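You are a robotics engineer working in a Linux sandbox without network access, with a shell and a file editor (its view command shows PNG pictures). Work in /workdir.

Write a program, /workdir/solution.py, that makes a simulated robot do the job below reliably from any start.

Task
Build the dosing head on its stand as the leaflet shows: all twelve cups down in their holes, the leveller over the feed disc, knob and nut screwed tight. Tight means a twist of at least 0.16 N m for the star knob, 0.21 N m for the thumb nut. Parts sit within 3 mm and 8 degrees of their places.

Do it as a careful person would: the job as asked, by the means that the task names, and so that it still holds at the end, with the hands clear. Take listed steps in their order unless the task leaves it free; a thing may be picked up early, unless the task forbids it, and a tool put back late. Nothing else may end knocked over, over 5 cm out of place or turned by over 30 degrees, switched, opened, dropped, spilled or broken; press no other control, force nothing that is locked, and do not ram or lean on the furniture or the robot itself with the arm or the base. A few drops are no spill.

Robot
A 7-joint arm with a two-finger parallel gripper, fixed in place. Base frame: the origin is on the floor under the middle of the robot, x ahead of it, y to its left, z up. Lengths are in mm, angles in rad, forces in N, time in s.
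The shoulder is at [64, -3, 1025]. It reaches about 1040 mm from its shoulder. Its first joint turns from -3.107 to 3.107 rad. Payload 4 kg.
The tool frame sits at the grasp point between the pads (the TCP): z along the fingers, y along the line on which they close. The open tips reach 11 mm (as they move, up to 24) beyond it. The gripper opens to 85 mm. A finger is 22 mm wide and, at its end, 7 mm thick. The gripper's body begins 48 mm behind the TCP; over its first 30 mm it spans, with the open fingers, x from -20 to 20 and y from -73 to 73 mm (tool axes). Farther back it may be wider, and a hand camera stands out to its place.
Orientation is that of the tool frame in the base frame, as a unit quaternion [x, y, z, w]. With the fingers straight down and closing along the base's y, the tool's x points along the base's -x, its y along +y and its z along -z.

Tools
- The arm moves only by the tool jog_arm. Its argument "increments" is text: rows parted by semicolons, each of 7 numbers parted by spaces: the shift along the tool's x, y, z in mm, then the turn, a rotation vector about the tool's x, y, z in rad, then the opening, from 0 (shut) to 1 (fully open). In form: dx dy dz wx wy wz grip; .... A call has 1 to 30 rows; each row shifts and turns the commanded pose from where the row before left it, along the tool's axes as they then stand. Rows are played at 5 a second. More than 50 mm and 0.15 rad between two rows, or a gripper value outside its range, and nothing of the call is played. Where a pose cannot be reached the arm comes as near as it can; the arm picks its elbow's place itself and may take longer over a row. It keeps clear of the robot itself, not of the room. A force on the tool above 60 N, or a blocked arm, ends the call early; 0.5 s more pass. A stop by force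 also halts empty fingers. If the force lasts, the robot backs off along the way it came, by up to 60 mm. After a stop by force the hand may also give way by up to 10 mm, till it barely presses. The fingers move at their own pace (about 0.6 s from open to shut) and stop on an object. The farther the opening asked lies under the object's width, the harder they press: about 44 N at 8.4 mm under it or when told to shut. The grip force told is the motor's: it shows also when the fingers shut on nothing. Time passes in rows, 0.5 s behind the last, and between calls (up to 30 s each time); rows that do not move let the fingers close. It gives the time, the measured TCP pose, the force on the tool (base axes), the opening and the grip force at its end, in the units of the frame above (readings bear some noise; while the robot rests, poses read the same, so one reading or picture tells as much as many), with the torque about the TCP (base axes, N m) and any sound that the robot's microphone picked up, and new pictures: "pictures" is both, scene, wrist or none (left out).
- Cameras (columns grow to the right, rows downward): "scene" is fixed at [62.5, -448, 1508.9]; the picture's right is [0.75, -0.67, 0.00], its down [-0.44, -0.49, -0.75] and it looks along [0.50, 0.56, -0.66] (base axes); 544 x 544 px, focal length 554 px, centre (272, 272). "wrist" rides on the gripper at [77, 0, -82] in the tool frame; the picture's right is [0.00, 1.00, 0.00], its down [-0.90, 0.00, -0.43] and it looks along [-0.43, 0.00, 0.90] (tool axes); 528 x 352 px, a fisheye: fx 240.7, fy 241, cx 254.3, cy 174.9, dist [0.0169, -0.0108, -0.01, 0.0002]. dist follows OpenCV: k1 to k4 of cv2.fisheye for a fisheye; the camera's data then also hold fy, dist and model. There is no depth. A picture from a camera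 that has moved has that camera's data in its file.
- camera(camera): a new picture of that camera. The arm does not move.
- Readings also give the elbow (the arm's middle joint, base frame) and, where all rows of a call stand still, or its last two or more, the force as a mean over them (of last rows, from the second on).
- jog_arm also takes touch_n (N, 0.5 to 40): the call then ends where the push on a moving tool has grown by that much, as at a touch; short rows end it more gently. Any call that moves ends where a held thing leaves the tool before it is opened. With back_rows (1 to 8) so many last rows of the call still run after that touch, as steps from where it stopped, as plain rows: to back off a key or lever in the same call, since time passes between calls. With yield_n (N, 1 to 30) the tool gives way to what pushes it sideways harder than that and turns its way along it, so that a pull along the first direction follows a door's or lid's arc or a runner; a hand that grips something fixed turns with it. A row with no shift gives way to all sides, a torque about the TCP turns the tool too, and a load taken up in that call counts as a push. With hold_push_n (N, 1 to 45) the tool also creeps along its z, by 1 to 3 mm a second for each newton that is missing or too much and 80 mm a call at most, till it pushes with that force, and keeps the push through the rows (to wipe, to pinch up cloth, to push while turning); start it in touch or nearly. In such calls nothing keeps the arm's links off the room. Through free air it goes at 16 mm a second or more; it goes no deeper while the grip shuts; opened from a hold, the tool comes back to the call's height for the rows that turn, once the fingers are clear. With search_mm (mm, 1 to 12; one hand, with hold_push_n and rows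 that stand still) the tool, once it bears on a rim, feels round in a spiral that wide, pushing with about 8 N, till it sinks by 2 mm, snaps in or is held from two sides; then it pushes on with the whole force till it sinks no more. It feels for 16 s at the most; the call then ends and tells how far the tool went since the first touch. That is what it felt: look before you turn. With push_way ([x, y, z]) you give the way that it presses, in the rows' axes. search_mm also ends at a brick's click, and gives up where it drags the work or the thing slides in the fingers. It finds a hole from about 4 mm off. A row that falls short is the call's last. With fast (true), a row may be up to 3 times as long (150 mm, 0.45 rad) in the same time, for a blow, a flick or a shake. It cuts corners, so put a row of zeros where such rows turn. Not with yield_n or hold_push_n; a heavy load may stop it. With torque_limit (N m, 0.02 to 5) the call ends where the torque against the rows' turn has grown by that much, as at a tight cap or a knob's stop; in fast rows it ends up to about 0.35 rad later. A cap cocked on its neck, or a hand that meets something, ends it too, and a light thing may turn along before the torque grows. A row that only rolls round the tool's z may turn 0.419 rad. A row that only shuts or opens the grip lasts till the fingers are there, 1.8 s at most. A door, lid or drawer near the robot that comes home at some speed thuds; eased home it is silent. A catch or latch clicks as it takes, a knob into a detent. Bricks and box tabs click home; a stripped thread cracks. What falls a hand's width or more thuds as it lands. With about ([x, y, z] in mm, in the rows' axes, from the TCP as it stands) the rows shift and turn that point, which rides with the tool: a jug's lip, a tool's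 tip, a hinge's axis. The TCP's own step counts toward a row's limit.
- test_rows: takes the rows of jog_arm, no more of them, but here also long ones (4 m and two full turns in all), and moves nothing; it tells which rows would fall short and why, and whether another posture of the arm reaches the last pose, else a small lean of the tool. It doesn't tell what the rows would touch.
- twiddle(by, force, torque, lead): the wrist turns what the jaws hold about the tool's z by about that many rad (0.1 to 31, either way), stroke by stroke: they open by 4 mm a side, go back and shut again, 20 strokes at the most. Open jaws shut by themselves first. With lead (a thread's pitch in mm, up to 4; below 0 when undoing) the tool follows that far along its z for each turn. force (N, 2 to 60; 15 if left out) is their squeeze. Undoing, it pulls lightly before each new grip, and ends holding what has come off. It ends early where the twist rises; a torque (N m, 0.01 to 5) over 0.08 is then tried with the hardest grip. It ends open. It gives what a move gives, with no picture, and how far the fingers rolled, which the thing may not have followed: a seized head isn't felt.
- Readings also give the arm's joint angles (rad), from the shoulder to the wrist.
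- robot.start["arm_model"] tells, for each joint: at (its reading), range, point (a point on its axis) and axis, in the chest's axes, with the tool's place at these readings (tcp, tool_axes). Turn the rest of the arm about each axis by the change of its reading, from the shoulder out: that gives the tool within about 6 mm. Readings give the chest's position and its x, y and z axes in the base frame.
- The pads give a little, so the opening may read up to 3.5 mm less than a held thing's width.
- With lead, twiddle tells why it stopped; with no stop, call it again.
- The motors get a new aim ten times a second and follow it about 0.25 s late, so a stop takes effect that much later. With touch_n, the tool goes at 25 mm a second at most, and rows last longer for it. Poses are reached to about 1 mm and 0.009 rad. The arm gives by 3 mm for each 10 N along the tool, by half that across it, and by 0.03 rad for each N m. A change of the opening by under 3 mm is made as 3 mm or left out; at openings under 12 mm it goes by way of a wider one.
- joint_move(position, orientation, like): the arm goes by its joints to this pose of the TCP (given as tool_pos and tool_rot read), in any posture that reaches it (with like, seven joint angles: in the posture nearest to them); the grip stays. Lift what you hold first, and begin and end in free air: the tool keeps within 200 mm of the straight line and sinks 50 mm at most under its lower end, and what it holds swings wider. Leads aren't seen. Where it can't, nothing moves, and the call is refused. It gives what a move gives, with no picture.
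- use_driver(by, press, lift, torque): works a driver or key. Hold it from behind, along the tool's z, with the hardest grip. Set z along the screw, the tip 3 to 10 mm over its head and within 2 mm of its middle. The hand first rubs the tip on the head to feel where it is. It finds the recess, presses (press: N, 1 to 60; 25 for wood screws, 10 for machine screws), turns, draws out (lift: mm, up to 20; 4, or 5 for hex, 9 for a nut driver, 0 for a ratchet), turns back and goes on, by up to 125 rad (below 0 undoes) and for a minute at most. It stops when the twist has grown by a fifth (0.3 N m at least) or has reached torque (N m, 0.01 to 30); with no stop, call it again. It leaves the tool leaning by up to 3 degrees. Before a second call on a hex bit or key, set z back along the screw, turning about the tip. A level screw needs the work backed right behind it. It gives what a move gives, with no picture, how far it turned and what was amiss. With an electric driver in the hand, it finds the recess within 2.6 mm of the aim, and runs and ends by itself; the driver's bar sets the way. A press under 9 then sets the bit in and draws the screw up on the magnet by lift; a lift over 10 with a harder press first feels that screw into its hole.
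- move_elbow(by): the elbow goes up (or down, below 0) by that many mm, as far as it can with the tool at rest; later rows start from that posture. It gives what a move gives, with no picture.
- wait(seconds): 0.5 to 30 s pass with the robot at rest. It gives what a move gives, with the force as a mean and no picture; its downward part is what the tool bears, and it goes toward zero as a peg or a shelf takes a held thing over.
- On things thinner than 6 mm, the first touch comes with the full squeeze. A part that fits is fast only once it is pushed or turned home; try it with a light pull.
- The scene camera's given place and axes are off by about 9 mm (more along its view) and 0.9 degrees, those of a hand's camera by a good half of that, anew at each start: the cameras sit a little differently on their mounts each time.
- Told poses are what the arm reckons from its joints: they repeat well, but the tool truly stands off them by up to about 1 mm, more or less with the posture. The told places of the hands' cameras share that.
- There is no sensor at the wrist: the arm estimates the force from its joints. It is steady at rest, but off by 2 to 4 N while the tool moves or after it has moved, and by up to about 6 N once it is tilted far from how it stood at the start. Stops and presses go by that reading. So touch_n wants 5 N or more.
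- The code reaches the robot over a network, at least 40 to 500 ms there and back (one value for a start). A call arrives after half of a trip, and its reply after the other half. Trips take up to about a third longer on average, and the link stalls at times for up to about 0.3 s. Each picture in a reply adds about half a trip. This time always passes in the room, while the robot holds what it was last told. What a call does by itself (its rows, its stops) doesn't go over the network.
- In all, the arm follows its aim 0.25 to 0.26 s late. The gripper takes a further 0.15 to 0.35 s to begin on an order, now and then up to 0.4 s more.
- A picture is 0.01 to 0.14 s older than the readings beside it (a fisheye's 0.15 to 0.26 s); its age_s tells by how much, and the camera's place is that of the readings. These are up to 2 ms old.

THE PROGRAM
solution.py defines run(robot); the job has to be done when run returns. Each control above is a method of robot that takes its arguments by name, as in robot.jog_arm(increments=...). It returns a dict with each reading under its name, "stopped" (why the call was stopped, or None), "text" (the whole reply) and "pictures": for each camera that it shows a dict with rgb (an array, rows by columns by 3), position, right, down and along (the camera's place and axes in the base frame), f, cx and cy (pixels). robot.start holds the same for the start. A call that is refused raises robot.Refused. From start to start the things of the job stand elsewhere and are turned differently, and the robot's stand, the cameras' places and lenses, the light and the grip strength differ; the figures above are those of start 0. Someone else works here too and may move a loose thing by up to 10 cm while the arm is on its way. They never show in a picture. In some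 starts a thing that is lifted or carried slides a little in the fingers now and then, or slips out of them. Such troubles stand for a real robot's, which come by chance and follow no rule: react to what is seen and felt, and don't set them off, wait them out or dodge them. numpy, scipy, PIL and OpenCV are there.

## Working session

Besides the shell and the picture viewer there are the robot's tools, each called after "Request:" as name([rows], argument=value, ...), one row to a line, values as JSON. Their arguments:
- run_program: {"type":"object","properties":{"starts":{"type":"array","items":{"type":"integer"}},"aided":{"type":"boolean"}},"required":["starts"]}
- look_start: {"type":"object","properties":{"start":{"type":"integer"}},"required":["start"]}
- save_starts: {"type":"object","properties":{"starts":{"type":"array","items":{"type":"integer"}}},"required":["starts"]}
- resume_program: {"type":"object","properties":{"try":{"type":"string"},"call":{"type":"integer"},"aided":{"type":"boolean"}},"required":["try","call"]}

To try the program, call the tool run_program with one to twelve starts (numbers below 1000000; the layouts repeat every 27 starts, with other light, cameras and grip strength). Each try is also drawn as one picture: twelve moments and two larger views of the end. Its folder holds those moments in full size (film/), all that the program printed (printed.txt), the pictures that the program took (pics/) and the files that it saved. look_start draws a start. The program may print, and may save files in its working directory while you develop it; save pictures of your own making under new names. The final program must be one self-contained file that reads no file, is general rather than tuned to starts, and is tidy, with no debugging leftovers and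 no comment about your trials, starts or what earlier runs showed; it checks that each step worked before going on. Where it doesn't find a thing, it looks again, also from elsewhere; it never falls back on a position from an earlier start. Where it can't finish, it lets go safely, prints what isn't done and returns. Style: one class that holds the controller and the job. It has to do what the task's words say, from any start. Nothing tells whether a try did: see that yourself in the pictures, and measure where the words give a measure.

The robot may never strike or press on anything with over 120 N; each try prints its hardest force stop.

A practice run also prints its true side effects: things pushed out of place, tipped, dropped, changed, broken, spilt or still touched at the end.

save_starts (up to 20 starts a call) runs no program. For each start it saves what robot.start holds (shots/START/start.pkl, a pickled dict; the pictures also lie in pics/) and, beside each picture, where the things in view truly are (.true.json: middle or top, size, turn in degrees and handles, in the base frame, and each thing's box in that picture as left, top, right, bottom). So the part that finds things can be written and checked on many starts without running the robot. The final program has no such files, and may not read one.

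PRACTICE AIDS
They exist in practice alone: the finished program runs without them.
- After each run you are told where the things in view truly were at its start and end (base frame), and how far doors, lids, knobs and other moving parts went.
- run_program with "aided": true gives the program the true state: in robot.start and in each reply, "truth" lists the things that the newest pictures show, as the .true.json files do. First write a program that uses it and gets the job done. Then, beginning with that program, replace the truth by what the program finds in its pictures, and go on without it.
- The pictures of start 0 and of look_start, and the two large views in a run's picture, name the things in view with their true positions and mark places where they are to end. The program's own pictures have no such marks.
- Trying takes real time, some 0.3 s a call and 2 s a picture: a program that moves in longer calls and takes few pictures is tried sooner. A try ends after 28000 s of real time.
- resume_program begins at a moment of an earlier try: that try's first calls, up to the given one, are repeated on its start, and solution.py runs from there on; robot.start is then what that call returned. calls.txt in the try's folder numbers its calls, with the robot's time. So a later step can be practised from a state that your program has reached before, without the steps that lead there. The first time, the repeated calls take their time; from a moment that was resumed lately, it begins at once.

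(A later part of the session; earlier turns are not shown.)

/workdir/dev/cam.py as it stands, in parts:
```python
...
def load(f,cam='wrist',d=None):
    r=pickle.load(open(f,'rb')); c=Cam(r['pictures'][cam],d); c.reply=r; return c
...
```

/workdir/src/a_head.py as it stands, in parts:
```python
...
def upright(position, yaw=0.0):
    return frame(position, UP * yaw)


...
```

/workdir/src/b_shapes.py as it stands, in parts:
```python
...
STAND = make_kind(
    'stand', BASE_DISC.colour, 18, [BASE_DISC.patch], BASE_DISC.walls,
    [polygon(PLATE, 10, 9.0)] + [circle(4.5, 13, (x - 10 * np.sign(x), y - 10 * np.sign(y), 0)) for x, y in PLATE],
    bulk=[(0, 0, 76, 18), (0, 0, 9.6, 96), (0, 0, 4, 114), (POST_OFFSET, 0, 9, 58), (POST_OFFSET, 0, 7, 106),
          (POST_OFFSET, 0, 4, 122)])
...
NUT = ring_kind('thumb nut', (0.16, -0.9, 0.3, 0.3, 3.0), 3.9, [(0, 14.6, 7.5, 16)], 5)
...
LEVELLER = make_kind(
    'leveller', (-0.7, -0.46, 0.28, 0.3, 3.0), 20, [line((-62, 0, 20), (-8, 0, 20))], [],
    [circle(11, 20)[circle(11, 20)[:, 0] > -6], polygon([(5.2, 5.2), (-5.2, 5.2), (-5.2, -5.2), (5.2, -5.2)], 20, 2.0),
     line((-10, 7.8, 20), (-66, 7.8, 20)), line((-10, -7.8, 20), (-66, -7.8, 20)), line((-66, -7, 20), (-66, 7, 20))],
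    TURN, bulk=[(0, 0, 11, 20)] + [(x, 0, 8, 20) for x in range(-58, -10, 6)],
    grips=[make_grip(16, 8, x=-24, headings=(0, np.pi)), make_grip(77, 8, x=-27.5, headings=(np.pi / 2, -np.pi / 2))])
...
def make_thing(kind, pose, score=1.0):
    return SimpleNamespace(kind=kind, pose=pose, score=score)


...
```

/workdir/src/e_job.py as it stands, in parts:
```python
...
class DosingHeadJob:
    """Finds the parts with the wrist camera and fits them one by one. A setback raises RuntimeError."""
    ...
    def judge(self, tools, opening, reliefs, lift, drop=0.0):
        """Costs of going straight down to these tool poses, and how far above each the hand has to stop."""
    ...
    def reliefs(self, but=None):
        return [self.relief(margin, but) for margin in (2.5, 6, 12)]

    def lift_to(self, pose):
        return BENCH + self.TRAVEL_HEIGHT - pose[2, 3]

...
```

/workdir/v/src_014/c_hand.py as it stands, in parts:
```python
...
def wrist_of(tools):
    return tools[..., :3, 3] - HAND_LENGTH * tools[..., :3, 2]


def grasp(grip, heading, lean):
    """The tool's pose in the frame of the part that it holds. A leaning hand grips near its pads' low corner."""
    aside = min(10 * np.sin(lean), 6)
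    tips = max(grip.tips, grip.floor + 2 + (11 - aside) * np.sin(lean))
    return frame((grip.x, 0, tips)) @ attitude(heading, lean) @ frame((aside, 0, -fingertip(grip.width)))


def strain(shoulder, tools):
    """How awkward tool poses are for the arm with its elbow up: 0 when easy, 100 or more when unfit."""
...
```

```bash
cd /workdir && sed -n 1,420p src/e_job.py
```

```text
# ---------------------------------------------------------------- the controller and the job

class DosingHeadJob:
    """Finds the parts with the wrist camera and fits them one by one. A setback raises RuntimeError."""

    MAP_REACH = 1200        # the height maps have a cell for each mm this far round the shoulder
    TRAVEL_HEIGHT = 136     # over the bench, clear of the stand
    OPEN_BY = 14            # wider than a part, to go round it
    LET_GO_BY = 8
    TWIST = 0.45            # N m, for knob and nut
    THREAD_PITCH = 1.25

    def __init__(self, robot):
        self.robot = robot
        self.reply = robot.start
        self.aim, self.doubt = tool_pose(robot.start), 1.0
        self.opening = FULL_OPENING
        joints = np.array(robot.start['arm_model']['point'])
        self.shoulder = np.array(robot.start['chest position']) + (joints[0, 0], joints[0, 1], joints[1, 2])
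        self.mount = np.eye(4)
        self.stand = self.leaflet = self.work_area = None
        self.loose, self.built = [], []
        self.held = None
        self.missed = {}
        self.sightings, self.axes = [], []
        self.steps = list(STEPS)

    # ------------------------------------------------------------ moving

    @property
    def tool(self):
        return tool_pose(self.reply)

    def take(self, reply, aim=None, way=0.0):
        """Keeps a reply, and weighs its pose against the commanded one, from which the next rows count."""
        self.reply = reply
        if aim is None or reply['stopped']:
            self.aim, self.doubt = self.tool, 1.0
            return
        doubt = self.doubt + 0.02 + (0.003 * way) ** 2
        off = np.linalg.inv(aim) @ self.tool
        gain = doubt / (doubt + 0.15) if np.linalg.norm(off[:3, 3]) < 3 else 1.0
        self.aim = aim @ frame(gain * off[:3, 3], gain * Rotation.from_matrix(off[:3, :3]).as_rotvec())
        self.doubt = doubt * (1 - gain)

    def follow(self, path, still=0, pictures='none', **options):
        """Takes the tool through these poses in straight lines. Returns False if it was stopped."""
        poses = [self.aim]
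        for goal in path:
            start = poses[-1]
            step = np.linalg.inv(start) @ goal
            shift, turn = step[:3, 3], Rotation.from_matrix(step[:3, :3]).as_rotvec()
            count = int(max(np.linalg.norm(shift) / 45, np.linalg.norm(turn) / 0.135)) + 1
            poses += [start @ frame(shift * i / count, turn * i / count) for i in range(1, count + 1)]
        poses += [poses[-1]] * still
        for first in range(0, len(poses) - 1, 30):
            part = poses[first:first + 31]
            steps = [np.linalg.inv(a) @ b for a, b in zip(part, part[1:])]
            rows = [[*s[:3, 3], *Rotation.from_matrix(s[:3, :3]).as_rotvec(), self.opening / FULL_OPENING] for s in steps]
            text = '; '.join(' '.join(f'{value:.5f}' for value in row) for row in rows)
            last = first + 31 >= len(poses)
            reply = self.robot.jog_arm(increments=text, pictures=pictures if last else 'none', **options)
            self.take(reply, part[-1], sum(np.linalg.norm(s[:3, 3]) for s in steps))
            self.check_grip()
            if reply['stopped']:
                return False
        return True

    def move(self, path, **options):
        """A move that has to arrive."""
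        for rest, allowed in ((path, 3), (path[-1:], 8)):
            if not self.follow(rest, **options):
                break
            if np.linalg.norm(self.tool[:3, 3] - path[-1][:3, 3]) < allowed:
                return
        raise RuntimeError(f'the arm did not arrive ({self.reply["stopped"]})')

    def lower(self, goal, touch=7):
        """Goes down to the goal or to a touch. Returns how far above the goal the tool stays."""
        for _ in range(2):
            before = self.tool[2, 3]
            if self.follow([goal], touch_n=touch) or before - self.tool[2, 3] < 2 or self.tool[2, 3] - goal[2, 3] < 2.5:
                break
        return self.tool[2, 3] - goal[2, 3]

    def set_opening(self, opening, **options):
        self.opening = float(np.clip(opening, 0, FULL_OPENING))
        self.follow([], still=3, **options)

    def check_grip(self):
        if self.held and self.reply['grip_width'] < self.held.grip.width - 8:
            kind, self.held = self.held.kind, None
            self.missed[kind.name] = self.tool[:3, 3]
            raise RuntimeError(f'the {kind.name} slipped out of the fingers')

    def look(self):
        self.follow([], still=2, pictures='wrist')
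        return make_view(self.reply, self.mount)

    def cloud(self):
        """Points of the hand and of what it holds, in the tool frame."""
        if not self.held:
            return hand_cloud(max(self.opening, self.reply['grip_width']))
        return np.vstack([hand_cloud(self.held.grip.width), apply(self.held.pose, body_points(self.held.kind))])

    def aloft(self, tools, cloud):
        """Tool poses raised until the whole cloud is at travelling height."""
        tools = np.array(tools)
        lowest = (tools[..., 2, :3] @ cloud.T).min(-1) + tools[..., 2, 3]
        tools[..., 2, 3] += np.maximum(0, BENCH + self.TRAVEL_HEIGHT - lowest)
        return tools

    def rise(self):
        goal = self.aloft(self.aim, self.cloud())
        if goal[2, 3] > self.aim[2, 3] + 3:
            self.move([goal])

    def route(self, goal, cloud, inward, easing):
        """Poses from here to the goal. Midway the wrist is drawn inward and the lean is eased."""
        ends = np.array([self.aim, goal])
        wrists = wrist_of(ends) - self.shoulder
        bearings, headings = np.arctan2(wrists[:, 1], wrists[:, 0]), heading_of(ends)
        tilts = [Rotation.from_matrix((np.linalg.inv(attitude(h, 0)) @ end)[:3, :3]).as_rotvec()
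                 for h, end in zip(headings, ends)]
        rolls = np.array([self.reply['joint angles'][6], 0.0])
        headings = bearings + rolls + wrap(headings - bearings - rolls)
        turning = np.hypot(headings[1] - headings[0], np.linalg.norm(tilts[1] - tilts[0]))
        count = int(max(np.linalg.norm(wrists[1] - wrists[0]) / 38, turning / 0.11)) + 1
        nearest = min(380, *np.linalg.norm(wrists[:, :2], axis=1))
        path = []
        for share in np.arange(1, count + 1) / count:
            blend, middle = np.array([1 - share, share]), np.sin(np.pi * share)
            wrist = blend @ wrists
            radius = np.linalg.norm(wrist[:2])
            wrist[:2] *= max(nearest, radius - inward * middle) / radius
            tool = attitude(blend @ headings, 0) @ frame(turn=blend @ tilts * (1 - easing * middle))
            path.append(shifted(tool, self.shoulder + wrist + HAND_LENGTH * tool[:3, 2]))
        return self.aloft(path, cloud)

    def travel(self, goal):
        """Rises, and goes at travelling height to the goal or to the pose over it."""
        self.rise()
        cloud, relief = self.cloud(), self.relief(12)
        routes = []
        for inward, easing in grid((0, 50, 110, 190), (0, 0.6)):
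            path = self.route(self.aloft(goal, cloud), cloud, inward, easing)
            intrusion = max(0, 5 - self.headroom(relief, path, cloud).min())
            routes.append((1000 * intrusion + strain(self.shoulder, path).mean() + inward / 100 + easing, path))
        cost, path = min(routes, key=lambda item: item[0])
        if cost > 5000:
            raise RuntimeError('there is no clear way for the hand')
        self.move(path)

    # ------------------------------------------------------------ the map of the bench

    def relief(self, margin, but=None):
        """A height map of all that is known to stand on the bench, each thing widened by the margin."""
        heights = np.full((2 * self.MAP_REACH,) * 2, BENCH, np.float32)
        corner = self.shoulder[:2] - self.MAP_REACH

        def slab(pose, x0, x1, half_width, top):
            corners = [(x0 - margin, half_width + margin, 0), (x1 + margin, half_width + margin, 0)]
            corners = np.array(corners + [(x, -y, 0) for x, y, _ in corners[::-1]])
            cv2.fillConvexPoly(heights, np.round(apply(pose, corners)[:, :2] - corner).astype(np.int32), BENCH + top)

        if self.stand:
            slab(self.stand.pose, PLATE[1][0], *PLATE[0], 14)
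        things = [t for t in [self.stand] + self.built + self.loose if t and t is not but]
        columns = [column for thing in things for column in columns_of(thing)]
        if but:
            columns += [c for c, own in zip(columns_of(but), but.kind.bulk) if own[3] < but.kind.height]
        for x, y, inner, outer, top in sorted(columns, key=lambda column: column[4]):
            centre = tuple(int(round(c)) for c in (x, y) - corner)
            radius, band = ((inner + outer) / 2, int(outer - inner + 2 * margin)) if inner else (outer + margin, -1)
            cv2.circle(heights, centre, int(round(radius)), float(top), band)
        if self.leaflet is not None:
            for share in np.arange(0.03, 1.0, 0.03):
                slab(self.leaflet, (share - 0.03) * LEAFLET_DEPTH, LEAFLET_DEPTH + 60, LEAFLET_WIDTH / 2 + 8,
                     share * LEAFLET_HEIGHT)
        return heights

    def headroom(self, relief, tools, cloud):
        """For each tool pose, how far each point of the cloud is above the relief."""
        points = cloud @ np.swapaxes(tools[..., :3, :3], -1, -2) + tools[..., None, :3, 3]
        cells = np.clip(points[..., :2] - self.shoulder[:2] + self.MAP_REACH + 0.5, 0, len(relief) - 1).astype(int)
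        return points[..., 2] - relief[cells[..., 1], cells[..., 0]]

    def bench_only(self, view):
        """The view less the stand, what is built on it, and the leaflet."""
        bodies = [apply(self.stand.pose, np.array([(x, y, 10.0) for x, y in PLATE]))]
        for thing in [self.stand] + self.built:
            bodies += [np.vstack([circle(outer, z, (x, y, 0))[:, :3] for z in (thing.pose[2, 3], top)])
                       for x, y, _, outer, top in columns_of(thing)]
        if self.leaflet is not None:
            for up, along in grid(range(8), range(12)):
                share, y = (grid((up, up + 1), (along, along + 1)) / (8, 12)).T
                bodies.append(apply(self.leaflet, np.stack(
                    [share * LEAFLET_DEPTH, (y - 0.5) * LEAFLET_WIDTH, share * LEAFLET_HEIGHT], 1)))
        return without(view, bodies)

    def update_map(self, views, middle, reach, cell=1.5):
        """Brings the list of loose things up to date within reach of a point."""
        views = [self.bench_only(view) for view in views]
        wanted = [(kind, sum(step.kind is kind for step in self.steps)) for kind, _ in COUNTS]
        seen = detect(views, [w for w in wanted if w[1]], middle[:2] - reach, middle[:2] + reach, BENCH, cell)
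        log('seen', [(t.kind.name, t.pose[:2, 3].round(1).tolist(), round(t.score, 2)) for t in seen])  #DEV
        for thing in list(self.loose):
            same = [s for s in seen if s.kind is thing.kind and gap(s.pose, thing.pose) < 10]
            showing = [view for view in views if shows(view, thing)]
            if same:
                seen = [s for s in seen if s is not same[0]]
                if showing or gap(thing.pose, frame(middle)) < 10:
                    thing.pose, thing.score = same[0].pose, max(thing.score, same[0].score)
            elif showing and abs(thing.pose[:2, 3] - middle[:2]).max() < reach:
                if max(locate(view, thing.kind, thing.pose)[1] for view in showing) < 0.45:
                    self.forget(thing)
        self.loose += [s for s in seen if not any(overlap(s, thing) for thing in self.loose)]

    def learn_mount(self, views, things):
        """Refines the camera's mounting by what these views show of these things."""
        self.sightings += sight(views, things)
        if len(self.sightings) > 20:
            self.mount = refine_mount(self.sightings)
            for view in views:
                remount(view, self.mount)

    def forget(self, thing):
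        log('forget', thing.kind.name, thing.pose[:2, 3].round())  #DEV
        self.loose = [other for other in self.loose if other is not thing]
        self.missed[thing.kind.name] = thing.pose[:3, 3]

    def bearing(self, point):
        return np.arctan2(point[1] - self.shoulder[1], point[0] - self.shoulder[0])

    def eye_at(self, point, heading, lean):
        """The tool pose that puts the camera at this point."""
        camera = np.linalg.inv(tool_pose(self.robot.start)) @ frame(self.robot.start['pictures']['wrist']['position'])
        return shifted(attitude(heading, lean) @ frame(-camera[:3, 3]), point)

    def look_from(self, tool):
        self.travel(tool)
        return self.look()

    def sweep(self, shift=0.0):
        """Pictures of all the bench within reach, from two arcs round the robot."""
        self.opening = FULL_OPENING
        arcs = [(450, 320, 0.1, np.arange(1.2, -0.9, -0.4)), (690, 330, 0.4, np.arange(-0.65, 1.2, 0.35))]
        tools = [self.eye_at(self.shoulder * (1, 1, 0) + radius * unit(bearing) + UP * (BENCH + height), bearing, lean)
                 for radius, height, lean, bearings in arcs for bearing in bearings + shift]
        relief = self.relief(15)
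        return [self.look_from(tool) for tool in tools if self.headroom(relief, tool, self.cloud()).min() > 10]

    def survey(self):
        """Finds the stand, the leaflet and the parts, and measures the camera's mounting on the way."""
        middle = self.shoulder + (480, 150, 0)
        views = []
        for shift in (0.0, 0.18):
            views += self.sweep(shift)
            found = candidates(views, BASE_DISC, middle[:2] - 700, middle[:2] + 700, BENCH, 1, cell=3.0)
            log('stand', found)  #DEV
            if found and found[0][0] > 0.35:
                break
        else:
            raise RuntimeError('the stand was not found')
        rough = found[0][1]
        bearing = self.bearing(rough[:3, 3])
        near = []
        for turn, lean, aside, height in ((0, 0.44, 0, 270), (1.5, 0, 80, 260), (2.4, 0, 50, 260), (-1.5, 0, 80, 260)):
            point = rough[:3, 3] + aside * unit(bearing + turn) + UP * height
            near.append(self.look_from(self.eye_at(point, bearing + turn, lean)))
        pose, self.mount = calibrate(near, [view for view in views if gap(view.camera, rough) < 350], rough)
        views += near
        for view in views:
            remount(view, self.mount)
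        log('calibrated', pose[:3, 3], yaw_of(pose), self.mount[:3, 3], support(near, STAND, pose))  #DEV
        if support(near, STAND, pose)[0] < 0.4:
            raise RuntimeError('the stand could not be measured')
        self.stand = make_thing(STAND, pose)
        behind = pose[:2, 3] + 170 * unit(bearing)[:2]
        found = candidates(views, LEAFLET_FOOT, behind - 200, behind + 200, BENCH, 1, 3.0, (bearing - 1, bearing + 1))
        log('leaflet', [(s, p[:2, 3], np.degrees(yaw_of(p))) for s, p in found])  #DEV
        self.leaflet = found[0][1] if found and found[0][0] > 0.3 else None
        self.update_map(views, middle, 700, cell=2.0)
        self.learn_mount(views, self.loose)
        self.stand.pose = fit(near, STAND, pose, upright_spread(STAND)[:5] + [0.01])
        log('mount', len(self.sightings), self.mount[:3, 3], self.stand.pose[:2, 3])  #DEV
        self.work_area = cv2.convexHull(np.array([t.pose[:2, 3] for t in self.loose + [self.stand]], np.float32))

    def vantage(self, point, turn=0.0):
        """An easy tool pose from which the camera has this point well in view."""
        bearing, cloud = self.bearing(point), hand_cloud(FULL_OPENING)
        choices = grid(np.arange(-2.2, 2.3, 0.2), np.arange(0, 0.8, 0.1), (0, 50, 100, 150))
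        tools = np.array([self.eye_at(point + (100 - 200 * lean) * unit(bearing + h) - back * unit(bearing) + UP * 280,
                                      bearing + h, lean) for h, lean, back in choices])
        tools = self.aloft(tools, cloud)
        costs = strain(self.shoulder, tools) + 2 * abs(choices[:, 0] - turn) + choices[:, 2] / 30
        costs += 1000 * (self.headroom(self.relief(15), tools, cloud[::3]).min(-1) < 10)
        return tools[costs.argmin()]

    def find(self, kind):
        """The part of this kind to take next. Where none is known, looks round its last place, then everywhere."""
        middle = self.shoulder + (480, 150, 0)
        for attempt in range(5):
            known = [thing for thing in self.loose if thing.kind is kind]
            if known:
                known = sorted(known, key=lambda thing: -thing.score)[:sum(step.kind is kind for step in self.steps)]
                return max(known, key=lambda thing: (not on_bench(thing), gap(thing.pose, frame(self.shoulder))))
            self.opening = FULL_OPENING
            if attempt < 2 and kind.name in self.missed:
                spot = np.array([*self.missed[kind.name][:2], BENCH])
                turns = (0.0, 1.6) if attempt == 0 else (-1.6, 0.8)
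                self.update_map([self.look_from(self.vantage(spot, turn)) for turn in turns], spot, 220)
            elif 2 <= attempt < 4:
                self.update_map(self.sweep(0.18 * (attempt - 2)), middle, 700, cell=2.0)
        raise RuntimeError(f'no {kind.name} was found')

    # ------------------------------------------------------------ choosing how to hold

    def latest(self, kind):
        return [thing for thing in self.built if thing.kind is kind][-1]

    def homes(self, step):
        """The poses at which the step's part may end."""
        stand = self.stand.pose
        if step.place == 'spindle':
            yaw = yaw_of(stand)
            if step.kind is FEED_DISC:
                yaw += 0.7 * wrap(yaw_of(self.latest(CUP_DISC).pose) - yaw, TURN / 6)
            return [upright(stand[:3, 3] + UP * step.foot, yaw)]
        if step.place == 'post':
            axis = apply(stand, np.array([POST_OFFSET, 0, 0])) if step.kind is SLEEVE else self.latest(SLEEVE).pose[:3, 3]
            return [upright((*axis[:2], BENCH + step.foot), yaw_of(stand))]
        centres = apply(self.latest(step.place).pose, HOLE_PITCH * unit(SIXTHS + TURN / 12))
        poses = [upright((x, y, BENCH + step.foot)) for x, y, _ in centres]
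        return [p for p in poses if not any(t.kind is step.kind and gap(t.pose, p) < 15 for t in self.built)]

    def free_spots(self, thing):
        """Poses on the bench, in easy reach and with room around, where a part can be set down."""
        taken = self.relief(0, but=thing if thing and thing.kind.radius < 70 else None) > BENCH + 1
        room = cv2.distanceTransform((~taken).astype(np.uint8), cv2.DIST_L2, 5)
        spots = []
        for radius, bearing in grid(range(400, 660, 15), np.arange(-0.9, 1.4, 0.03)):
            point = self.shoulder * (1, 1, 0) + radius * unit(bearing) + UP * BENCH
            column, row = (point[:2] - self.shoulder[:2] + self.MAP_REACH).astype(int)
            inside = cv2.pointPolygonTest(self.work_area, (point[0], point[1]), True) + 20
            space = min(room[row, column] - 8, inside + 15) - thing.kind.radius
            if inside > 0 and space > 0:
                spots.append((min(space, 70) - abs(radius - 540) / 8, upright(point)))
        chosen = []
        for _, pose in sorted(spots, key=lambda item: -item[0]):
            if len(chosen) < 3 and all(gap(pose, other) > 50 for other in chosen):
                chosen.append(pose)
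        return chosen

    def judge(self, tools, opening, reliefs, lift, drop=0.0):
        """Costs of going straight down to these tool poses, and how far above each the hand has to stop."""
        cloud = hand_cloud(opening)
        raised = tools.copy()
        raised[:, 2, 3] += lift
        costs = np.maximum(strain(self.shoulder, tools), strain(self.shoulder, raised))
        short = np.full(len(tools), 100.0)
        easy = np.flatnonzero(costs < 100)
        short[easy] = np.maximum(0, 1.5 - self.headroom(reliefs[0], tools[easy], cloud).min(-1, initial=100))
        costs += 0.4 * short + 100 * (short > drop)
        easy = np.flatnonzero(costs < 100)
        sight = np.linspace((62, 0, -62), (15, 0, 12), 12)
        for relief in reliefs[1:]:
            room = self.headroom(relief, tools[easy], np.vstack([cloud] + [sight] * 4)) + short[easy, None]
            costs[easy] += np.minimum(np.clip(1 - room, 0, 8).sum(-1) / 30, 5)
        return costs, short

    def reliefs(self, but=None):
        return [self.relief(margin, but) for margin in (2.5, 6, 12)]

    def lift_to(self, pose):
        return BENCH + self.TRAVEL_HEIGHT - pose[2, 3]

    def plan_grasp(self, thing, goals, drop=0.0, plumb=False, any_yaw=False):
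        """The best grip and tool pose (in the part's frame) that suit both the part's place and one of the goals."""
        kind, reliefs = thing.kind, self.reliefs(thing)
        best, plan = 100.0, None
        for (rank, grip), lean in itertools.product(enumerate(kind.grips), [0.0] if plumb else np.arange(0, 0.85, 0.1)):
            cost = 2.0 * (lean > 0) + 2.0 * lean + 10 * rank
            if cost > best:
                continue
            headings = np.array(grip.headings or np.arange(48) * TURN / 48)
            hands = np.array([grasp(grip, heading, lean) for heading in headings])
            opening = min(grip.width + self.OPEN_BY, FULL_OPENING)
            picks = self.judge(thing.pose @ hands, opening, reliefs, self.lift_to(thing.pose))[0]
            if cost + picks.min() > best:
                continue
            turns = np.arange(24) * TURN / 24 if any_yaw and grip.headings else [0.0]
            puts = np.min([self.judge(goal @ upright((0, 0, 0), turn) @ hands, min(grip.width + self.LET_GO_BY, FULL_OPENING),
                                      reliefs, self.lift_to(goal), drop)[0] for goal in goals for turn in turns], axis=0)
            keyed = kind.period if not any_yaw else TURN if grip.headings else 0
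            alike = abs(wrap(headings[:, None] - headings, keyed)) < 0.01 if keyed else True
            costs = cost + picks + np.where(alike, puts, np.inf).min(-1)
            if costs.min() < best:
                best, plan = costs.min(), SimpleNamespace(grip=grip, hand=hands[costs.argmin()])
        log('plan', kind.name, round(best, 1), plan and (round(lean_of(plan.hand), 2), plan.grip.width, plan.grip.tips))  #DEV
        return plan

    def plan_release(self, goals, drop=0.0, any_yaw=False):
        """The best goal for the held part, turned as suits the hand, and how far above it to let go."""
        period = 0 if any_yaw else self.held.kind.period
        turns = np.arange(0, TURN - 0.01, period or TURN / 48)
        poses = np.array([goal @ upright((0, 0, 0), turn) for goal in goals for turn in turns])
        opening = min(self.held.grip.width + self.LET_GO_BY, FULL_OPENING)
        costs, short = self.judge(poses @ np.linalg.inv(self.held.pose), opening, self.reliefs(),
                                  self.lift_to(goals[0]), drop + 2)
        best = costs.argmin()
        log('release', poses[best][:3, 3].round(1), round(costs[best], 1), round(short[best], 1))  #DEV
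        if costs[best] >= 100:
            raise RuntimeError(f'the {self.held.kind.name} cannot be put down as it is held')
        return poses[best], short[best]

    # ------------------------------------------------------------ taking and putting

    def pick(self, thing, plan):
```

```bash
cd /workdir && sed -n 421,900p src/e_job.py; cat dev/hook.py dev/build.sh dev/ed.py dev/sum.sh dev/lib.py
```

```text
        """Takes a thing from the bench. Returns False if it, or what stands round it, is not as expected."""
        kind = thing.kind
        self.opening = min(plan.grip.width + self.OPEN_BY, FULL_OPENING)
        tool = thing.pose @ plan.hand
        view = self.look_from(tool)
        before = thing.pose
        self.update_map([view], thing.pose[:3, 3], 150)
        if not any(other is thing for other in self.loose):
            return False
        turn = yaw_of(thing.pose) - yaw_of(before)
        thing.pose = upright(thing.pose[:3, 3], yaw_of(before) + (wrap(turn, kind.period) if kind.period else 0))
        tool = thing.pose @ plan.hand
        if self.judge(tool[None], self.opening, [self.relief(1.5, thing)], self.lift_to(thing.pose))[0][0] >= 100:
            return False
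        if self.lower(shifted(tool, UP * (kind.height - plan.grip.tips + 14))) > 3:
            raise RuntimeError(f'the hand met something above the {kind.name}')
        close = self.look()
        thing.pose, sure = locate(close, kind, thing.pose)
        if sure < 0.3:
            self.forget(thing)
            return False
        self.learn_mount([view, close], [thing])
        thing.pose = locate(close, kind, thing.pose)[0]
        log('close', (thing.pose @ plan.hand - tool)[:2, 3], round(sure, 2), self.mount[:3, 3])  #DEV
        tool = thing.pose @ plan.hand
        self.move([shifted(tool, UP * (self.aim[2, 3] - tool[2, 3] - 4))])
        if self.lower(tool) > 3.5:
            raise RuntimeError(f'the fingers met something beside the {kind.name}')
        self.set_opening(0, pictures='wrist')
        if not -7 < self.reply['grip_width'] - plan.grip.width < 3:
            self.set_opening(plan.grip.width + self.OPEN_BY)
            self.forget(thing)
            return False
        self.loose = [other for other in self.loose if other is not thing]
        self.held = SimpleNamespace(kind=kind, grip=plan.grip, pose=self.measure_grasp(thing, plan.grip))
        return True

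    def measure_grasp(self, thing, grip):
        """The pose in the tool frame of a thing just gripped. It is midway between the pads."""
        view, kind = make_view(self.reply, self.mount), thing.kind
        to_tool = np.linalg.inv(view.tool)

        def centred(pose):
            return shifted(pose, -view.tool[:3, 1] * apply(to_tool @ pose, np.array([grip.x, 0, grip.tips]))[1])

        pose = fit([view], kind, centred(thing.pose), upright_spread(kind, 0.6))
        log('grasp', *[apply(to_tool @ p, np.array([grip.x, 0, grip.tips])) for p in (thing.pose, pose)], support([view], kind, pose), self.reply['grip_width'])  #DEV
        return to_tool @ centred(pose)

    def check_hold(self, view):
        """Measures the held part afresh, as it may slide in the fingers. Returns whether it has moved much."""
        kind, pose = self.held.kind, view.tool @ self.held.pose
        slides = np.arange(-14, 4.1, 0.5)
        scores = support([view], kind, [shifted(pose, UP * slide) for slide in slides]) - 0.01 * abs(slides)
        slid = fit([view], kind, shifted(pose, UP * slides[scores.argmax()]), [0.1, 0.1, 0.7, 0, 0, 0.01 * bool(kind.period)])
        pivot = view.tool @ frame((0, 0, fingertip(self.held.grip.width) - 6))
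        tilted = [pivot @ frame(turn=(0, tilt, 0)) @ np.linalg.inv(pivot) @ pose for tilt in np.arange(-0.3, 0.31, 0.06)]
        shifts = grid(np.arange(-4, 4.1), np.arange(-12, 3.1)) @ [unit(heading_of(view.tool)), UP]
        moved = best_of([view], kind, [shifted(start, shift) for start in tilted for shift in shifts])
        moved = fit([view], kind, moved, [1, 1, 1, 0.03, 0.03, 0.03 * bool(kind.period)])
        plain, free = support([view], kind, slid)[0], support([view], kind, moved)[0]
        log('hold', support([view], kind, pose).round(2), round(plain, 2), (slid - pose)[:3, 3], round(free, 2), (moved - pose)[:3, 3], moved[:2, 2], truth_of(self, kind, slid), round(heading_of(view.tool), 2), 'MOVED' * int(free > plain + 0.25))  #DEV
        self.held.pose = np.linalg.inv(view.tool) @ (moved if free > plain + 0.25 else slid)
        return free > plain + 0.25 or abs(slid - pose)[2, 3] > 4

    def tool_for(self, pose, above=0.0):
        """The tool pose that has the held part at this pose, or that far above it."""
        return shifted(pose, UP * above) @ np.linalg.inv(self.held.pose)

    def let_go(self):
        width, self.held = self.reply['grip_width'], None
        self.set_opening(width + self.LET_GO_BY + 1)

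    def set_down(self):
        """Stands the held part on a free spot of the bench."""
        thing = make_thing(self.held.kind, self.tool @ self.held.pose)
        spots = self.free_spots(thing)
        if not spots:
            raise RuntimeError(f'there is no room for the {thing.kind.name}')
        pose = self.plan_release(spots, any_yaw=True)[0]
        self.travel(self.tool_for(pose))
        if self.check_hold(self.look()):
            self.travel(self.tool_for(pose))
        if self.lower(self.tool_for(pose, -1.0), touch=6) > 6:
            raise RuntimeError(f'the {thing.kind.name} met something above the bench')
        thing.pose = pose
        self.let_go()
        self.loose.append(thing)

    def acquire(self, step):
        """Gets the step's part into the hand, held so that it can be fitted. Awkward ones are first set down nearer."""
        for _ in range(10):
            thing = self.find(step.kind)
            plan = self.plan_grasp(thing, self.homes(step), step.drop, step.plumb) if on_bench(thing) else None
            if plan and self.pick(thing, plan):
                return
            if not plan:
                spots = self.free_spots(thing)
                plan = self.plan_grasp(thing, spots, any_yaw=True) if spots else None
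                if not plan:
                    raise RuntimeError(f'the {step.kind.name} cannot be gripped where it stands')
                if self.pick(thing, plan):
                    self.set_down()
        raise RuntimeError(f'the {step.kind.name} could not be taken')

    # ------------------------------------------------------------ fitting

    def measure_disc(self, view, kind):
        """Fits a disc on the spindle, with the cups that it carries, to a picture. This also tells the spindle's axis."""
        disc, model = self.latest(kind), top_of(kind)
        cups = [t for t in self.built if t.kind is (WIDE_CUP if kind is CUP_DISC else NARROW_CUP)]
        for cup in cups:
            centre = (np.linalg.inv(disc.pose) @ cup.pose)[:3, 3]
            free = np.linalg.norm(model.edges[:, :2] - centre[:2], axis=1) > cup.kind.radius + 1
            model.edges = np.vstack([model.edges[free], top_of(cup.kind).edges + (*centre, 0, 0, 0)])
        if self.held:
            view = without(view, [apply(view.tool @ self.held.pose, 1.05 * body_points(self.held.kind))])
        pose = fit([view], model, disc.pose, [1, 1, 0, 0, 0, 0.03], (4, 2.5, 1.5, 1.5))
        log('disc', pose[:2, 3], np.degrees(yaw_of(pose)).round(1), support([view], model, pose))  #DEV
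        if support([view], model, pose)[0] > 0.45:
            for thing in cups:
                thing.pose = pose @ np.linalg.inv(disc.pose) @ thing.pose
            disc.pose = pose
            self.axes.append(pose[:2, 3])
            self.stand.pose[:2, 3] = np.mean(self.axes, axis=0)

    def line_up(self, step):
        """Carries the held part to just over its place. Returns its pose when home, and how far above that to let go."""
        ahead = step.entry - step.foot
        for _ in range(3):
            home, above = self.plan_release(self.homes(step), step.drop)
            self.travel(self.tool_for(home))
            self.lower(self.tool_for(home, ahead + 12))
            view = self.look()
            if not self.check_hold(view):
                break
        if step.place not in ('spindle', 'post'):
            self.measure_disc(view, step.place)
            home = upright(min(self.homes(step), key=lambda hole: gap(hole, home))[:3, 3], yaw_of(home))
        for height in (6, 3.5):
            self.move([self.tool_for(home, ahead + height)])
        log('entry', (self.tool @ self.held.pose - home)[:3, 3])  #DEV
        return home, above

    def height_over(self, pose):
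        return (self.tool @ self.held.pose - pose)[2, 3]

    def feel_in(self, step, home, above):
        """Gets a part that bears on a rim to go in, by small shifts and turns. Returns the pose at which it did."""
        stuck = self.tool[2, 3]
        if lean_of(self.tool) < 0.06 and step.kind.radius < 70 and step.place in ('spindle', 'post'):
            self.follow([], still=3, hold_push_n=9, search_mm=4)
            shift = (self.tool @ self.held.pose - home)[:3, 3] * (1, 1, 0)
            log('search', shift, self.height_over(home), self.reply['stopped'])  #DEV
            if self.tool[2, 3] < stuck - 3:
                return shifted(home, shift * min(1, 1.5 / np.linalg.norm(shift)))
        self.move([shifted(self.aim, UP * 3)])
        self.check_hold(self.look())
        height = self.height_over(home)
        turns = [(0, 0, turn) for turn in (0.03, -0.03, 0.06, -0.06) if step.kind in (CUP_DISC, FEED_DISC, LEVELLER)]
        shifts = [radius * unit(angle) for radius, count in ((1.1, 6), (2.2, 10), (3.3, 14))
                  for angle in np.arange(count) * TURN / count]
        for x, y, turn in [(0, 0, 0)] + turns + shifts:
            trial = upright(home[:3, 3] + (x, y, 0), yaw_of(home) + turn)
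            self.move([shifted(self.aim, UP * (self.tool_for(trial, height) - self.aim)[2, 3]), self.tool_for(trial, height)])
            self.follow([self.tool_for(trial, max(height - 9, above))], touch_n=7)
            if self.height_over(home) < max(height - 6.5, self.deep_enough(step, above)):
                log('probe', round(x, 1), round(y, 1), turn)  #DEV
                return trial
        raise RuntimeError(f'the {step.kind.name} does not go in')

    @staticmethod
    def deep_enough(step, above):
        """The height over its home under which a part has gone in as far as it can be brought."""
        return max(above + 3, step.inside)

    def insert(self, step):
        """Carries the held part to its place and lowers it in. Returns its pose when home."""
        home, above = self.line_up(step)
        pose = home
        for _ in range(4):
            self.lower(self.tool_for(pose, above))
            if self.deep_enough(step, above) < self.height_over(home) < step.entry - step.foot - 4:
                self.lower(self.tool_for(pose, above), touch=13)
            log('lowered', round(self.height_over(home), 1), round(above, 1))  #DEV
            if self.height_over(home) < self.deep_enough(step, above):
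                return home
            pose = self.feel_in(step, pose, above)
        raise RuntimeError(f'the {step.kind.name} does not go home')

    def tighten(self):
        """Screws the held part down until the twist rises, and once more to be sure."""
        kind, self.held = self.held.kind, None
        stops = 0
        for _ in range(10):
            self.take(self.robot.twiddle(by=25, force=15, torque=self.TWIST, lead=self.THREAD_PITCH))
            self.opening = min(self.reply['grip_width'], FULL_OPENING)
            stops = stops + 1 if 'twist' in (self.reply['stopped'] or '') else 0
            log('twiddle', self.reply['tool_pos'], self.reply.get('fingers rolled'), self.reply['stopped'])  #DEV
            if stops == 2:
                return
            if 'nothing' in (self.reply['stopped'] or ''):
                break
        raise RuntimeError(f'the {kind.name} does not come tight')

    def standing_proud(self, view, thing):
        """How far a fitted part is above its place, going by its top face; None if it does not show."""
        kind = thing.kind
        moves = grid((-1, 0, 1), (-1, 0, 1), np.arange(-3, 30.1), np.arange(0, kind.period, 0.1) if kind is KNOB else [0])
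        poses = [shifted(thing.pose @ upright((0, 0, 0), move[3]), move[:3]) for move in moves]
        scores = support([view], top_of(kind), poses) - 0.03 * abs(moves[:, :2]).sum(1)
        best, seated = scores.argmax(), scores[moves[:, 2] < 2.5].max()
        log('proud', moves[best], scores[best].round(2), seated.round(2), truth_of(self, kind, thing.pose))  #DEV
        if scores[best] < 0.3:
            return None
        return 0.0 if seated > scores[best] - 0.08 else moves[best, 2]

    def install(self, step):
        if not self.held:
            self.acquire(step)
        thing, grip = make_thing(step.kind, self.insert(step)), self.held.grip
        if step.kind in (KNOB, NUT):
            self.tighten()
        else:
            self.let_go()
        tips = self.aim[2, 3] - fingertip(grip.width) * np.cos(lean_of(self.aim))
        self.move([shifted(self.aim, UP * max(thing.pose[2, 3] + step.kind.height + 22 - tips, 10))])
        view = self.look()
        proud = self.standing_proud(view, thing)
        if proud and step.place not in ('spindle', 'post'):
            self.loose.append(make_thing(step.kind, shifted(thing.pose, UP * proud)))
            raise RuntimeError(f'the {step.kind.name} stands {proud:.0f} mm proud')
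        self.built.append(thing)
        self.steps.pop(0)
        if step.kind in (CUP_DISC, FEED_DISC):
            self.measure_disc(view, step.kind)
        if step.kind is SLEEVE:
            log('sleeve', thing.pose[:2, 3], locate(view, top_of(SLEEVE), thing.pose)[0][:2, 3])  #DEV
            thing.pose = locate(view, top_of(SLEEVE), thing.pose)[0]

    def work(self):
        try:
            self.survey()
            setbacks = 0
            while self.steps:
                left = len(self.steps)
                log('STEP', self.steps[0].kind.name, self.reply['clock'])  #DEV
                try:
                    self.install(self.steps[0])
                except RuntimeError as setback:
                    print(f'Setback: {setback}.')
                    log('SETBACK', setback)  #DEV
                    setbacks = setbacks + 1 if len(self.steps) == left else 0
                    if setbacks > 2:
                        raise
                else:
                    setbacks = 0
            print('The dosing head is built.')
        except (RuntimeError, self.robot.Refused) as trouble:
            print(f'Stopped: {trouble}. Not done: {", ".join(step.kind.name for step in self.steps)}.')


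def run(robot):
    DosingHeadJob(robot).work()


# ================= development hook (not part of the final program)
import pickle as _pk, time as _tm
np.set_printoptions(suppress=True, precision=2, linewidth=250)
_LOG = []
def log(*a):
    with open('log.txt', 'a') as f: print(*a, file=f)
def truth_of(job, kind, pose, view=None):
    c = apply(pose, UP * kind.height / 2 + ((-27, 0, 0) if kind is LEVELLER else (0, 0, 0)))
    T = [t for t in getattr(job.robot, 'truth', []) if kind.name in t['name']]
    if not T: return ''
    t = min(T, key=lambda t: np.linalg.norm(np.array(t['centre']) - c))
    return 'true-believed %s tilt %s' % ((np.array(t['centre']) - c).round(1), t.get('tilt'))
class _Spy:
    def __init__(s, r): s._r = r; s.start = r.start; s.Refused = r.Refused; s.n = 0; s.pics = 0; s.truth = []
    def __getattr__(s, name):
        f = getattr(s._r, name)
        def call(**k):
            r = f(**k); s.n += 1
            d = {a: b for a, b in r.items() if a not in ('pictures', 'text')}
            if r.get('pictures'):
                s.pics += 1; s.truth = r.get('truth', [])
                d['pictures'] = {c: {a: b for a, b in p.items() if a != 'rgb'} for c, p in r['pictures'].items()}; d['pic'] = s.pics
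                log('  [pic %d call %d]' % (s.pics, s.n))
            d['args'] = k; d['call'] = s.n; d['name'] = name
            with open('replies.pkl', 'ab') as g: _pk.dump(d, g)
            extra = [l for l in r['text'].split('\n') if l.split(':')[0] not in ('clock', 'tool_pos', 'tool_rot', 'ft_force', 'torque', 'grip_width', 'grasp_force', 'joint angles', 'elbow', 'chest position', 'chest axes', 'mean force', "joints allow a turn about the tool's z of", 'fingers rolled', 'strokes') and 'changed by as much' not in l and 'twist at' not in l]
            if extra: log('  ! call', s.n, r.get('clock'), r.get('tool_pos'), r.get('grip_width'), extra)
            return r
        return call
def run(robot):
    t = _tm.process_time(); job = DosingHeadJob(_Spy(robot)); job.work(); _pk.dump(dict(mount=job.mount, stand=job.stand and job.stand.pose), open('state.pkl', 'wb')); log('END cpu', round(_tm.process_time() - t), 'left', len(job.steps))
#!/bin/bash
cd /workdir
if [ "$1" = final ]; then cat src/*.py | grep -v '#DEV' > solution.py; else cat src/*.py dev/hook.py > solution.py; fi
python3 -m py_compile solution.py && wc -l solution.py
def sub(f,a,b):
    s=open(f).read(); assert s.count(a)==1,(f,a,s.count(a)); open(f,'w').write(s.replace(a,b))
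def between(f,a,b,new):
    s=open(f).read(); assert s.count(a)==1,(f,a,s.count(a)); i=s.index(a); j=s.index(b,i+1); open(f,'w').write(s[:i]+new+s[j:])
A,B,C,D,J=('/workdir/src/'+n for n in ('a_head.py','b_shapes.py','c_hand.py','d_vision.py','e_job.py'))
#!/bin/bash
# short summary of unusual events in runs
for d in "$@"; do echo "== $d"; grep -E '^(mount|SETB|forget|search|probe|END|  !)|MOVED' $d/log.txt | grep -v 'first touch' | cut -c1-170; done
import sys,glob,pickle,json,time
exec(''.join(open(f).read() for f in sorted(glob.glob('/workdir/src/*.py'))))
def V(f,mount=np.eye(4)):
    r=pickle.load(open(f,'rb')); v=make_view(r,mount); v.reply=r; v.name=f.split('/')[-1][:-4]; return v
def save(f,rgb): cv2.imwrite(f,np.ascontiguousarray(np.clip(rgb,0,255).astype(np.uint8)[:,:,::-1]))
def tile(ims,cols):
    ims=list(ims)
    while len(ims)%cols: ims.append(ims[0]*0)
    return np.vstack([np.hstack(ims[i:i+cols]) for i in range(0,len(ims),cols)])
def over(v,kind,pose,size=380,pad=10,txt=None):
    e=outline(kind,pose,v.camera[:3,3]); uv=project(v,apply(pose,e[:,:3])); m=(uv.min(0)+uv.max(0))/2; h=(uv.max(0)-uv.min(0)).max()/2+pad; sc=size/(2*h)
    im=cv2.warpAffine(np.clip(v.image,0,255).astype(np.uint8),np.array([[sc,0,size/2-m[0]*sc],[0,sc,size/2-m[1]*sc]]),(size,size),flags=cv2.INTER_CUBIC)
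    ok=sample(v.clear,uv)>.99
    for u,o in zip((uv-m)*sc+size/2,ok): cv2.circle(im,(int(u[0]*16),int(u[1]*16)),18,(255,0,255) if o else (0,255,255),-1,cv2.LINE_AA,4)
    cv2.putText(im,txt or getattr(v,'name',''),(4,16),0,.5,(255,255,0),1); return im
np.set_printoptions(suppress=True,precision=2,linewidth=220)
def log(*a): print(*a)
def truth_of(*a): return ''
def replies(d):
    L=[]; f=open(d+'/replies.pkl','rb')
    while True:
        try: L.append(pickle.load(f))
        except EOFError: return L
def P(d,n,mount=np.eye(4),L=None):
    r=[r for r in (L or replies(d)) if r.get('pic')==n][0]
    r['pictures']['wrist']['rgb']=cv2.imread(sorted(glob.glob(d+'/pics/*_wrist.png'),key=lambda f:int(f.split('/')[-1].split('_')[0]))[n])[:,:,::-1].copy(); v=make_view(r,mount); v.reply=r; v.name=str(n); return v

def state(d):
    return pickle.load(open(d+'/state.pkl','rb'))
def picks(d):
    """(kind name, [pic far, pic close, pic grasp]) from a run's log"""
    out=[]; pics=[]; name=None
    for l in open(d+'/log.txt'):
        if l.startswith('STEP'): name=' '.join(l.split()[1:-1])
        if l.startswith('  [pic'): pics.append(int(l.split()[1]))
        if l.startswith('grasp'): out.append((name,pics[-3:]))
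    return out
KINDS={k.name:k for k,_ in COUNTS}
```

```bash
cd /workdir; ls runs | tail -30; ls; ls shots | head -40
```

```text
002_start1
004_start0
005_start0
006_start0
007_start0
007_start1
007_start2
007_start3
007_start4
007_start5
007_start6
007_start7
007_start8
008_start0
009_start0
010_start0
011_start0
012_start0
013_start0
014_start1
014_start11
014_start2
014_start3
015_start15
015_start24
015_start4
015_start5
015_start6
015_start7
__pycache__
dev
pics
runs
shots
solution.py
src
start0
v
0
1
10
11
12
13
14
15
16
17
18
19
2
20
21
22
23
24
25
26
27
28
3
4
5
54
6
7
8
9
```

View /workdir/start0/pics/000_scene.png

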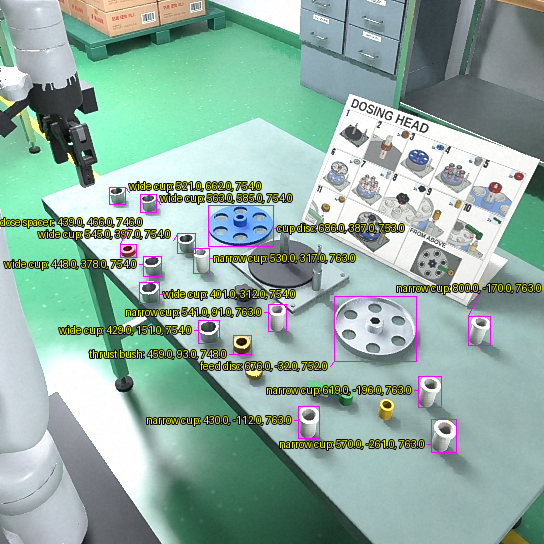

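```bash
cd /workdir && cat > dev/off.py <<'E'
exec(open('/workdir/dev/lib.py').read())
class Fake:
    Refused=Exception
    def __init__(s,n): s.start=pickle.load(open(f'/workdir/shots/{n}/start.pkl','rb'))
def job_for(n):
    return DosingHeadJob(Fake(n))
E
cat > /tmp/t24.py <<'E'
exec(open('/workdir/dev/off.py').read())
j=job_for(24); print(j.shoulder)
j.stand=make_thing(STAND,upright((604.8,335.4,740),np.radians(-45)))
j.leaflet=upright((718.4,454.3,740),np.radians(40.4))
t=make_thing(LEVELLER,upright((943.7,225.8,740),np.radians(-76)))
j.loose=[t,make_thing(NUT,upright((868,96,740)))]
rel=j.reliefs(t)
for grip in LEVELLER.grips:
  for lean in np.arange(0,1.25,0.1):
    hands=np.array([grasp(grip,h,lean) for h in grip.headings]); op=min(grip.width+14,85)
    c,s=j.judge(t.pose@hands,op,rel,j.lift_to(t.pose))
    w=np.linalg.norm(wrist_of(t.pose@hands)-j.shoulder,axis=-1)
    print(grip.width,round(lean,1),c,s,w, strain(j.shoulder,t.pose@hands))
E
python3 /tmp/t24.py; grep -n "plan\|seen" runs/015_start24/log.txt | tail -8 | cut -c1-300
```

```text
[  60.    -0.1 1024.9]
16 0.0 [362.18 362.14] [100. 100.] [914.33 914.33] [204.49 204.44]
16 0.1 [363.47 361.38] [100. 100.] [915.84 913.76] [205.91 203.94]
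16 0.2 [365.23 361.11] [100. 100.] [918.28 914.15] [208.23 204.33]
16 0.3 [367.45 361.31] [100. 100.] [921.63 915.5 ] [211.43 205.6 ]
16 0.4 [370.12 362.01] [100. 100.] [925.83 917.78] [215.52 207.76]
16 0.5 [373.24 363.18] [100. 100.] [930.86 920.97] [220.49 210.81]
16 0.6 [376.78 364.84] [100. 100.] [936.65 925.05] [226.34 214.75]
16 0.7 [380.78 366.99] [100. 100.] [943.23 930.03] [233.16 219.66]
16 0.8 [385.2  369.65] [100. 100.] [950.51 935.86] [240.91 225.53]
16 0.9 [389.98 372.77] [100. 100.] [958.36 942.42] [249.49 232.31]
16 1.0 [398.86 379.96] [100. 100.] [966.66 949.64] [258.86 239.96]
16 1.1 [408.95 388.44] [100. 100.] [975.34 957.42] [268.95 248.44]
16 1.2 [419.69 397.72] [100. 100.] [984.29 965.68] [279.69 257.72]
77 0.0 [359.75 361.68] [100. 100.] [913.87 913.87] [203.55 205.48]
77 0.1 [330.95 393.82] [100. 100.] [882.57 945.03] [176.62 236.31]
77 0.2 [305.87 428.84] [100. 100.] [851.41 975.78] [153.83 270.67]
77 0.3 [284.79 466.18] [100. 100.] [ 820.69 1005.9 ] [135.29 308.12]
77 0.4 [267.89 505.26] [100. 100.] [ 790.78 1035.19] [120.99 348.12]
77 0.5 [255.18 545.44] [100. 100.] [ 762.06 1063.45] [110.73 390.09]
77 0.6 [246.52 586.07] [100. 100.] [ 734.97 1090.52] [104.18 433.38]
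77 0.7 [119.4  627.03] [ 44.55 100.  ] [ 709.63 1116.59] [  0.8  477.92]
77 0.8 [119.35 667.38] [ 43.52 100.  ] [ 686.76 1141.32] [  1.94 522.78]
77 0.9 [247.93 706.71] [100. 100.] [ 667.19 1164.29] [107.93 566.71]
77 1.0 [257.11 748.96] [100. 100.] [ 651.4  1185.38] [117.11 608.96]
77 1.1 [268.4  788.81] [100. 100.] [ 639.84 1204.47] [128.4  648.81]
77 1.2 [280.56 825.59] [100. 100.] [ 632.86 1221.49] [140.56 685.59]
306:plan post sleeve 5.3 (np.float64(0.0), 22, 11)
308:seen [('post sleeve', [508.0, 184.9], 0.76)]
322:plan leveller 100.0 None
323:plan leveller 100.0 None
326:plan leveller 100.0 None
327:plan leveller 100.0 None
330:plan leveller 100.0 None
331:plan leveller 100.0 None
```

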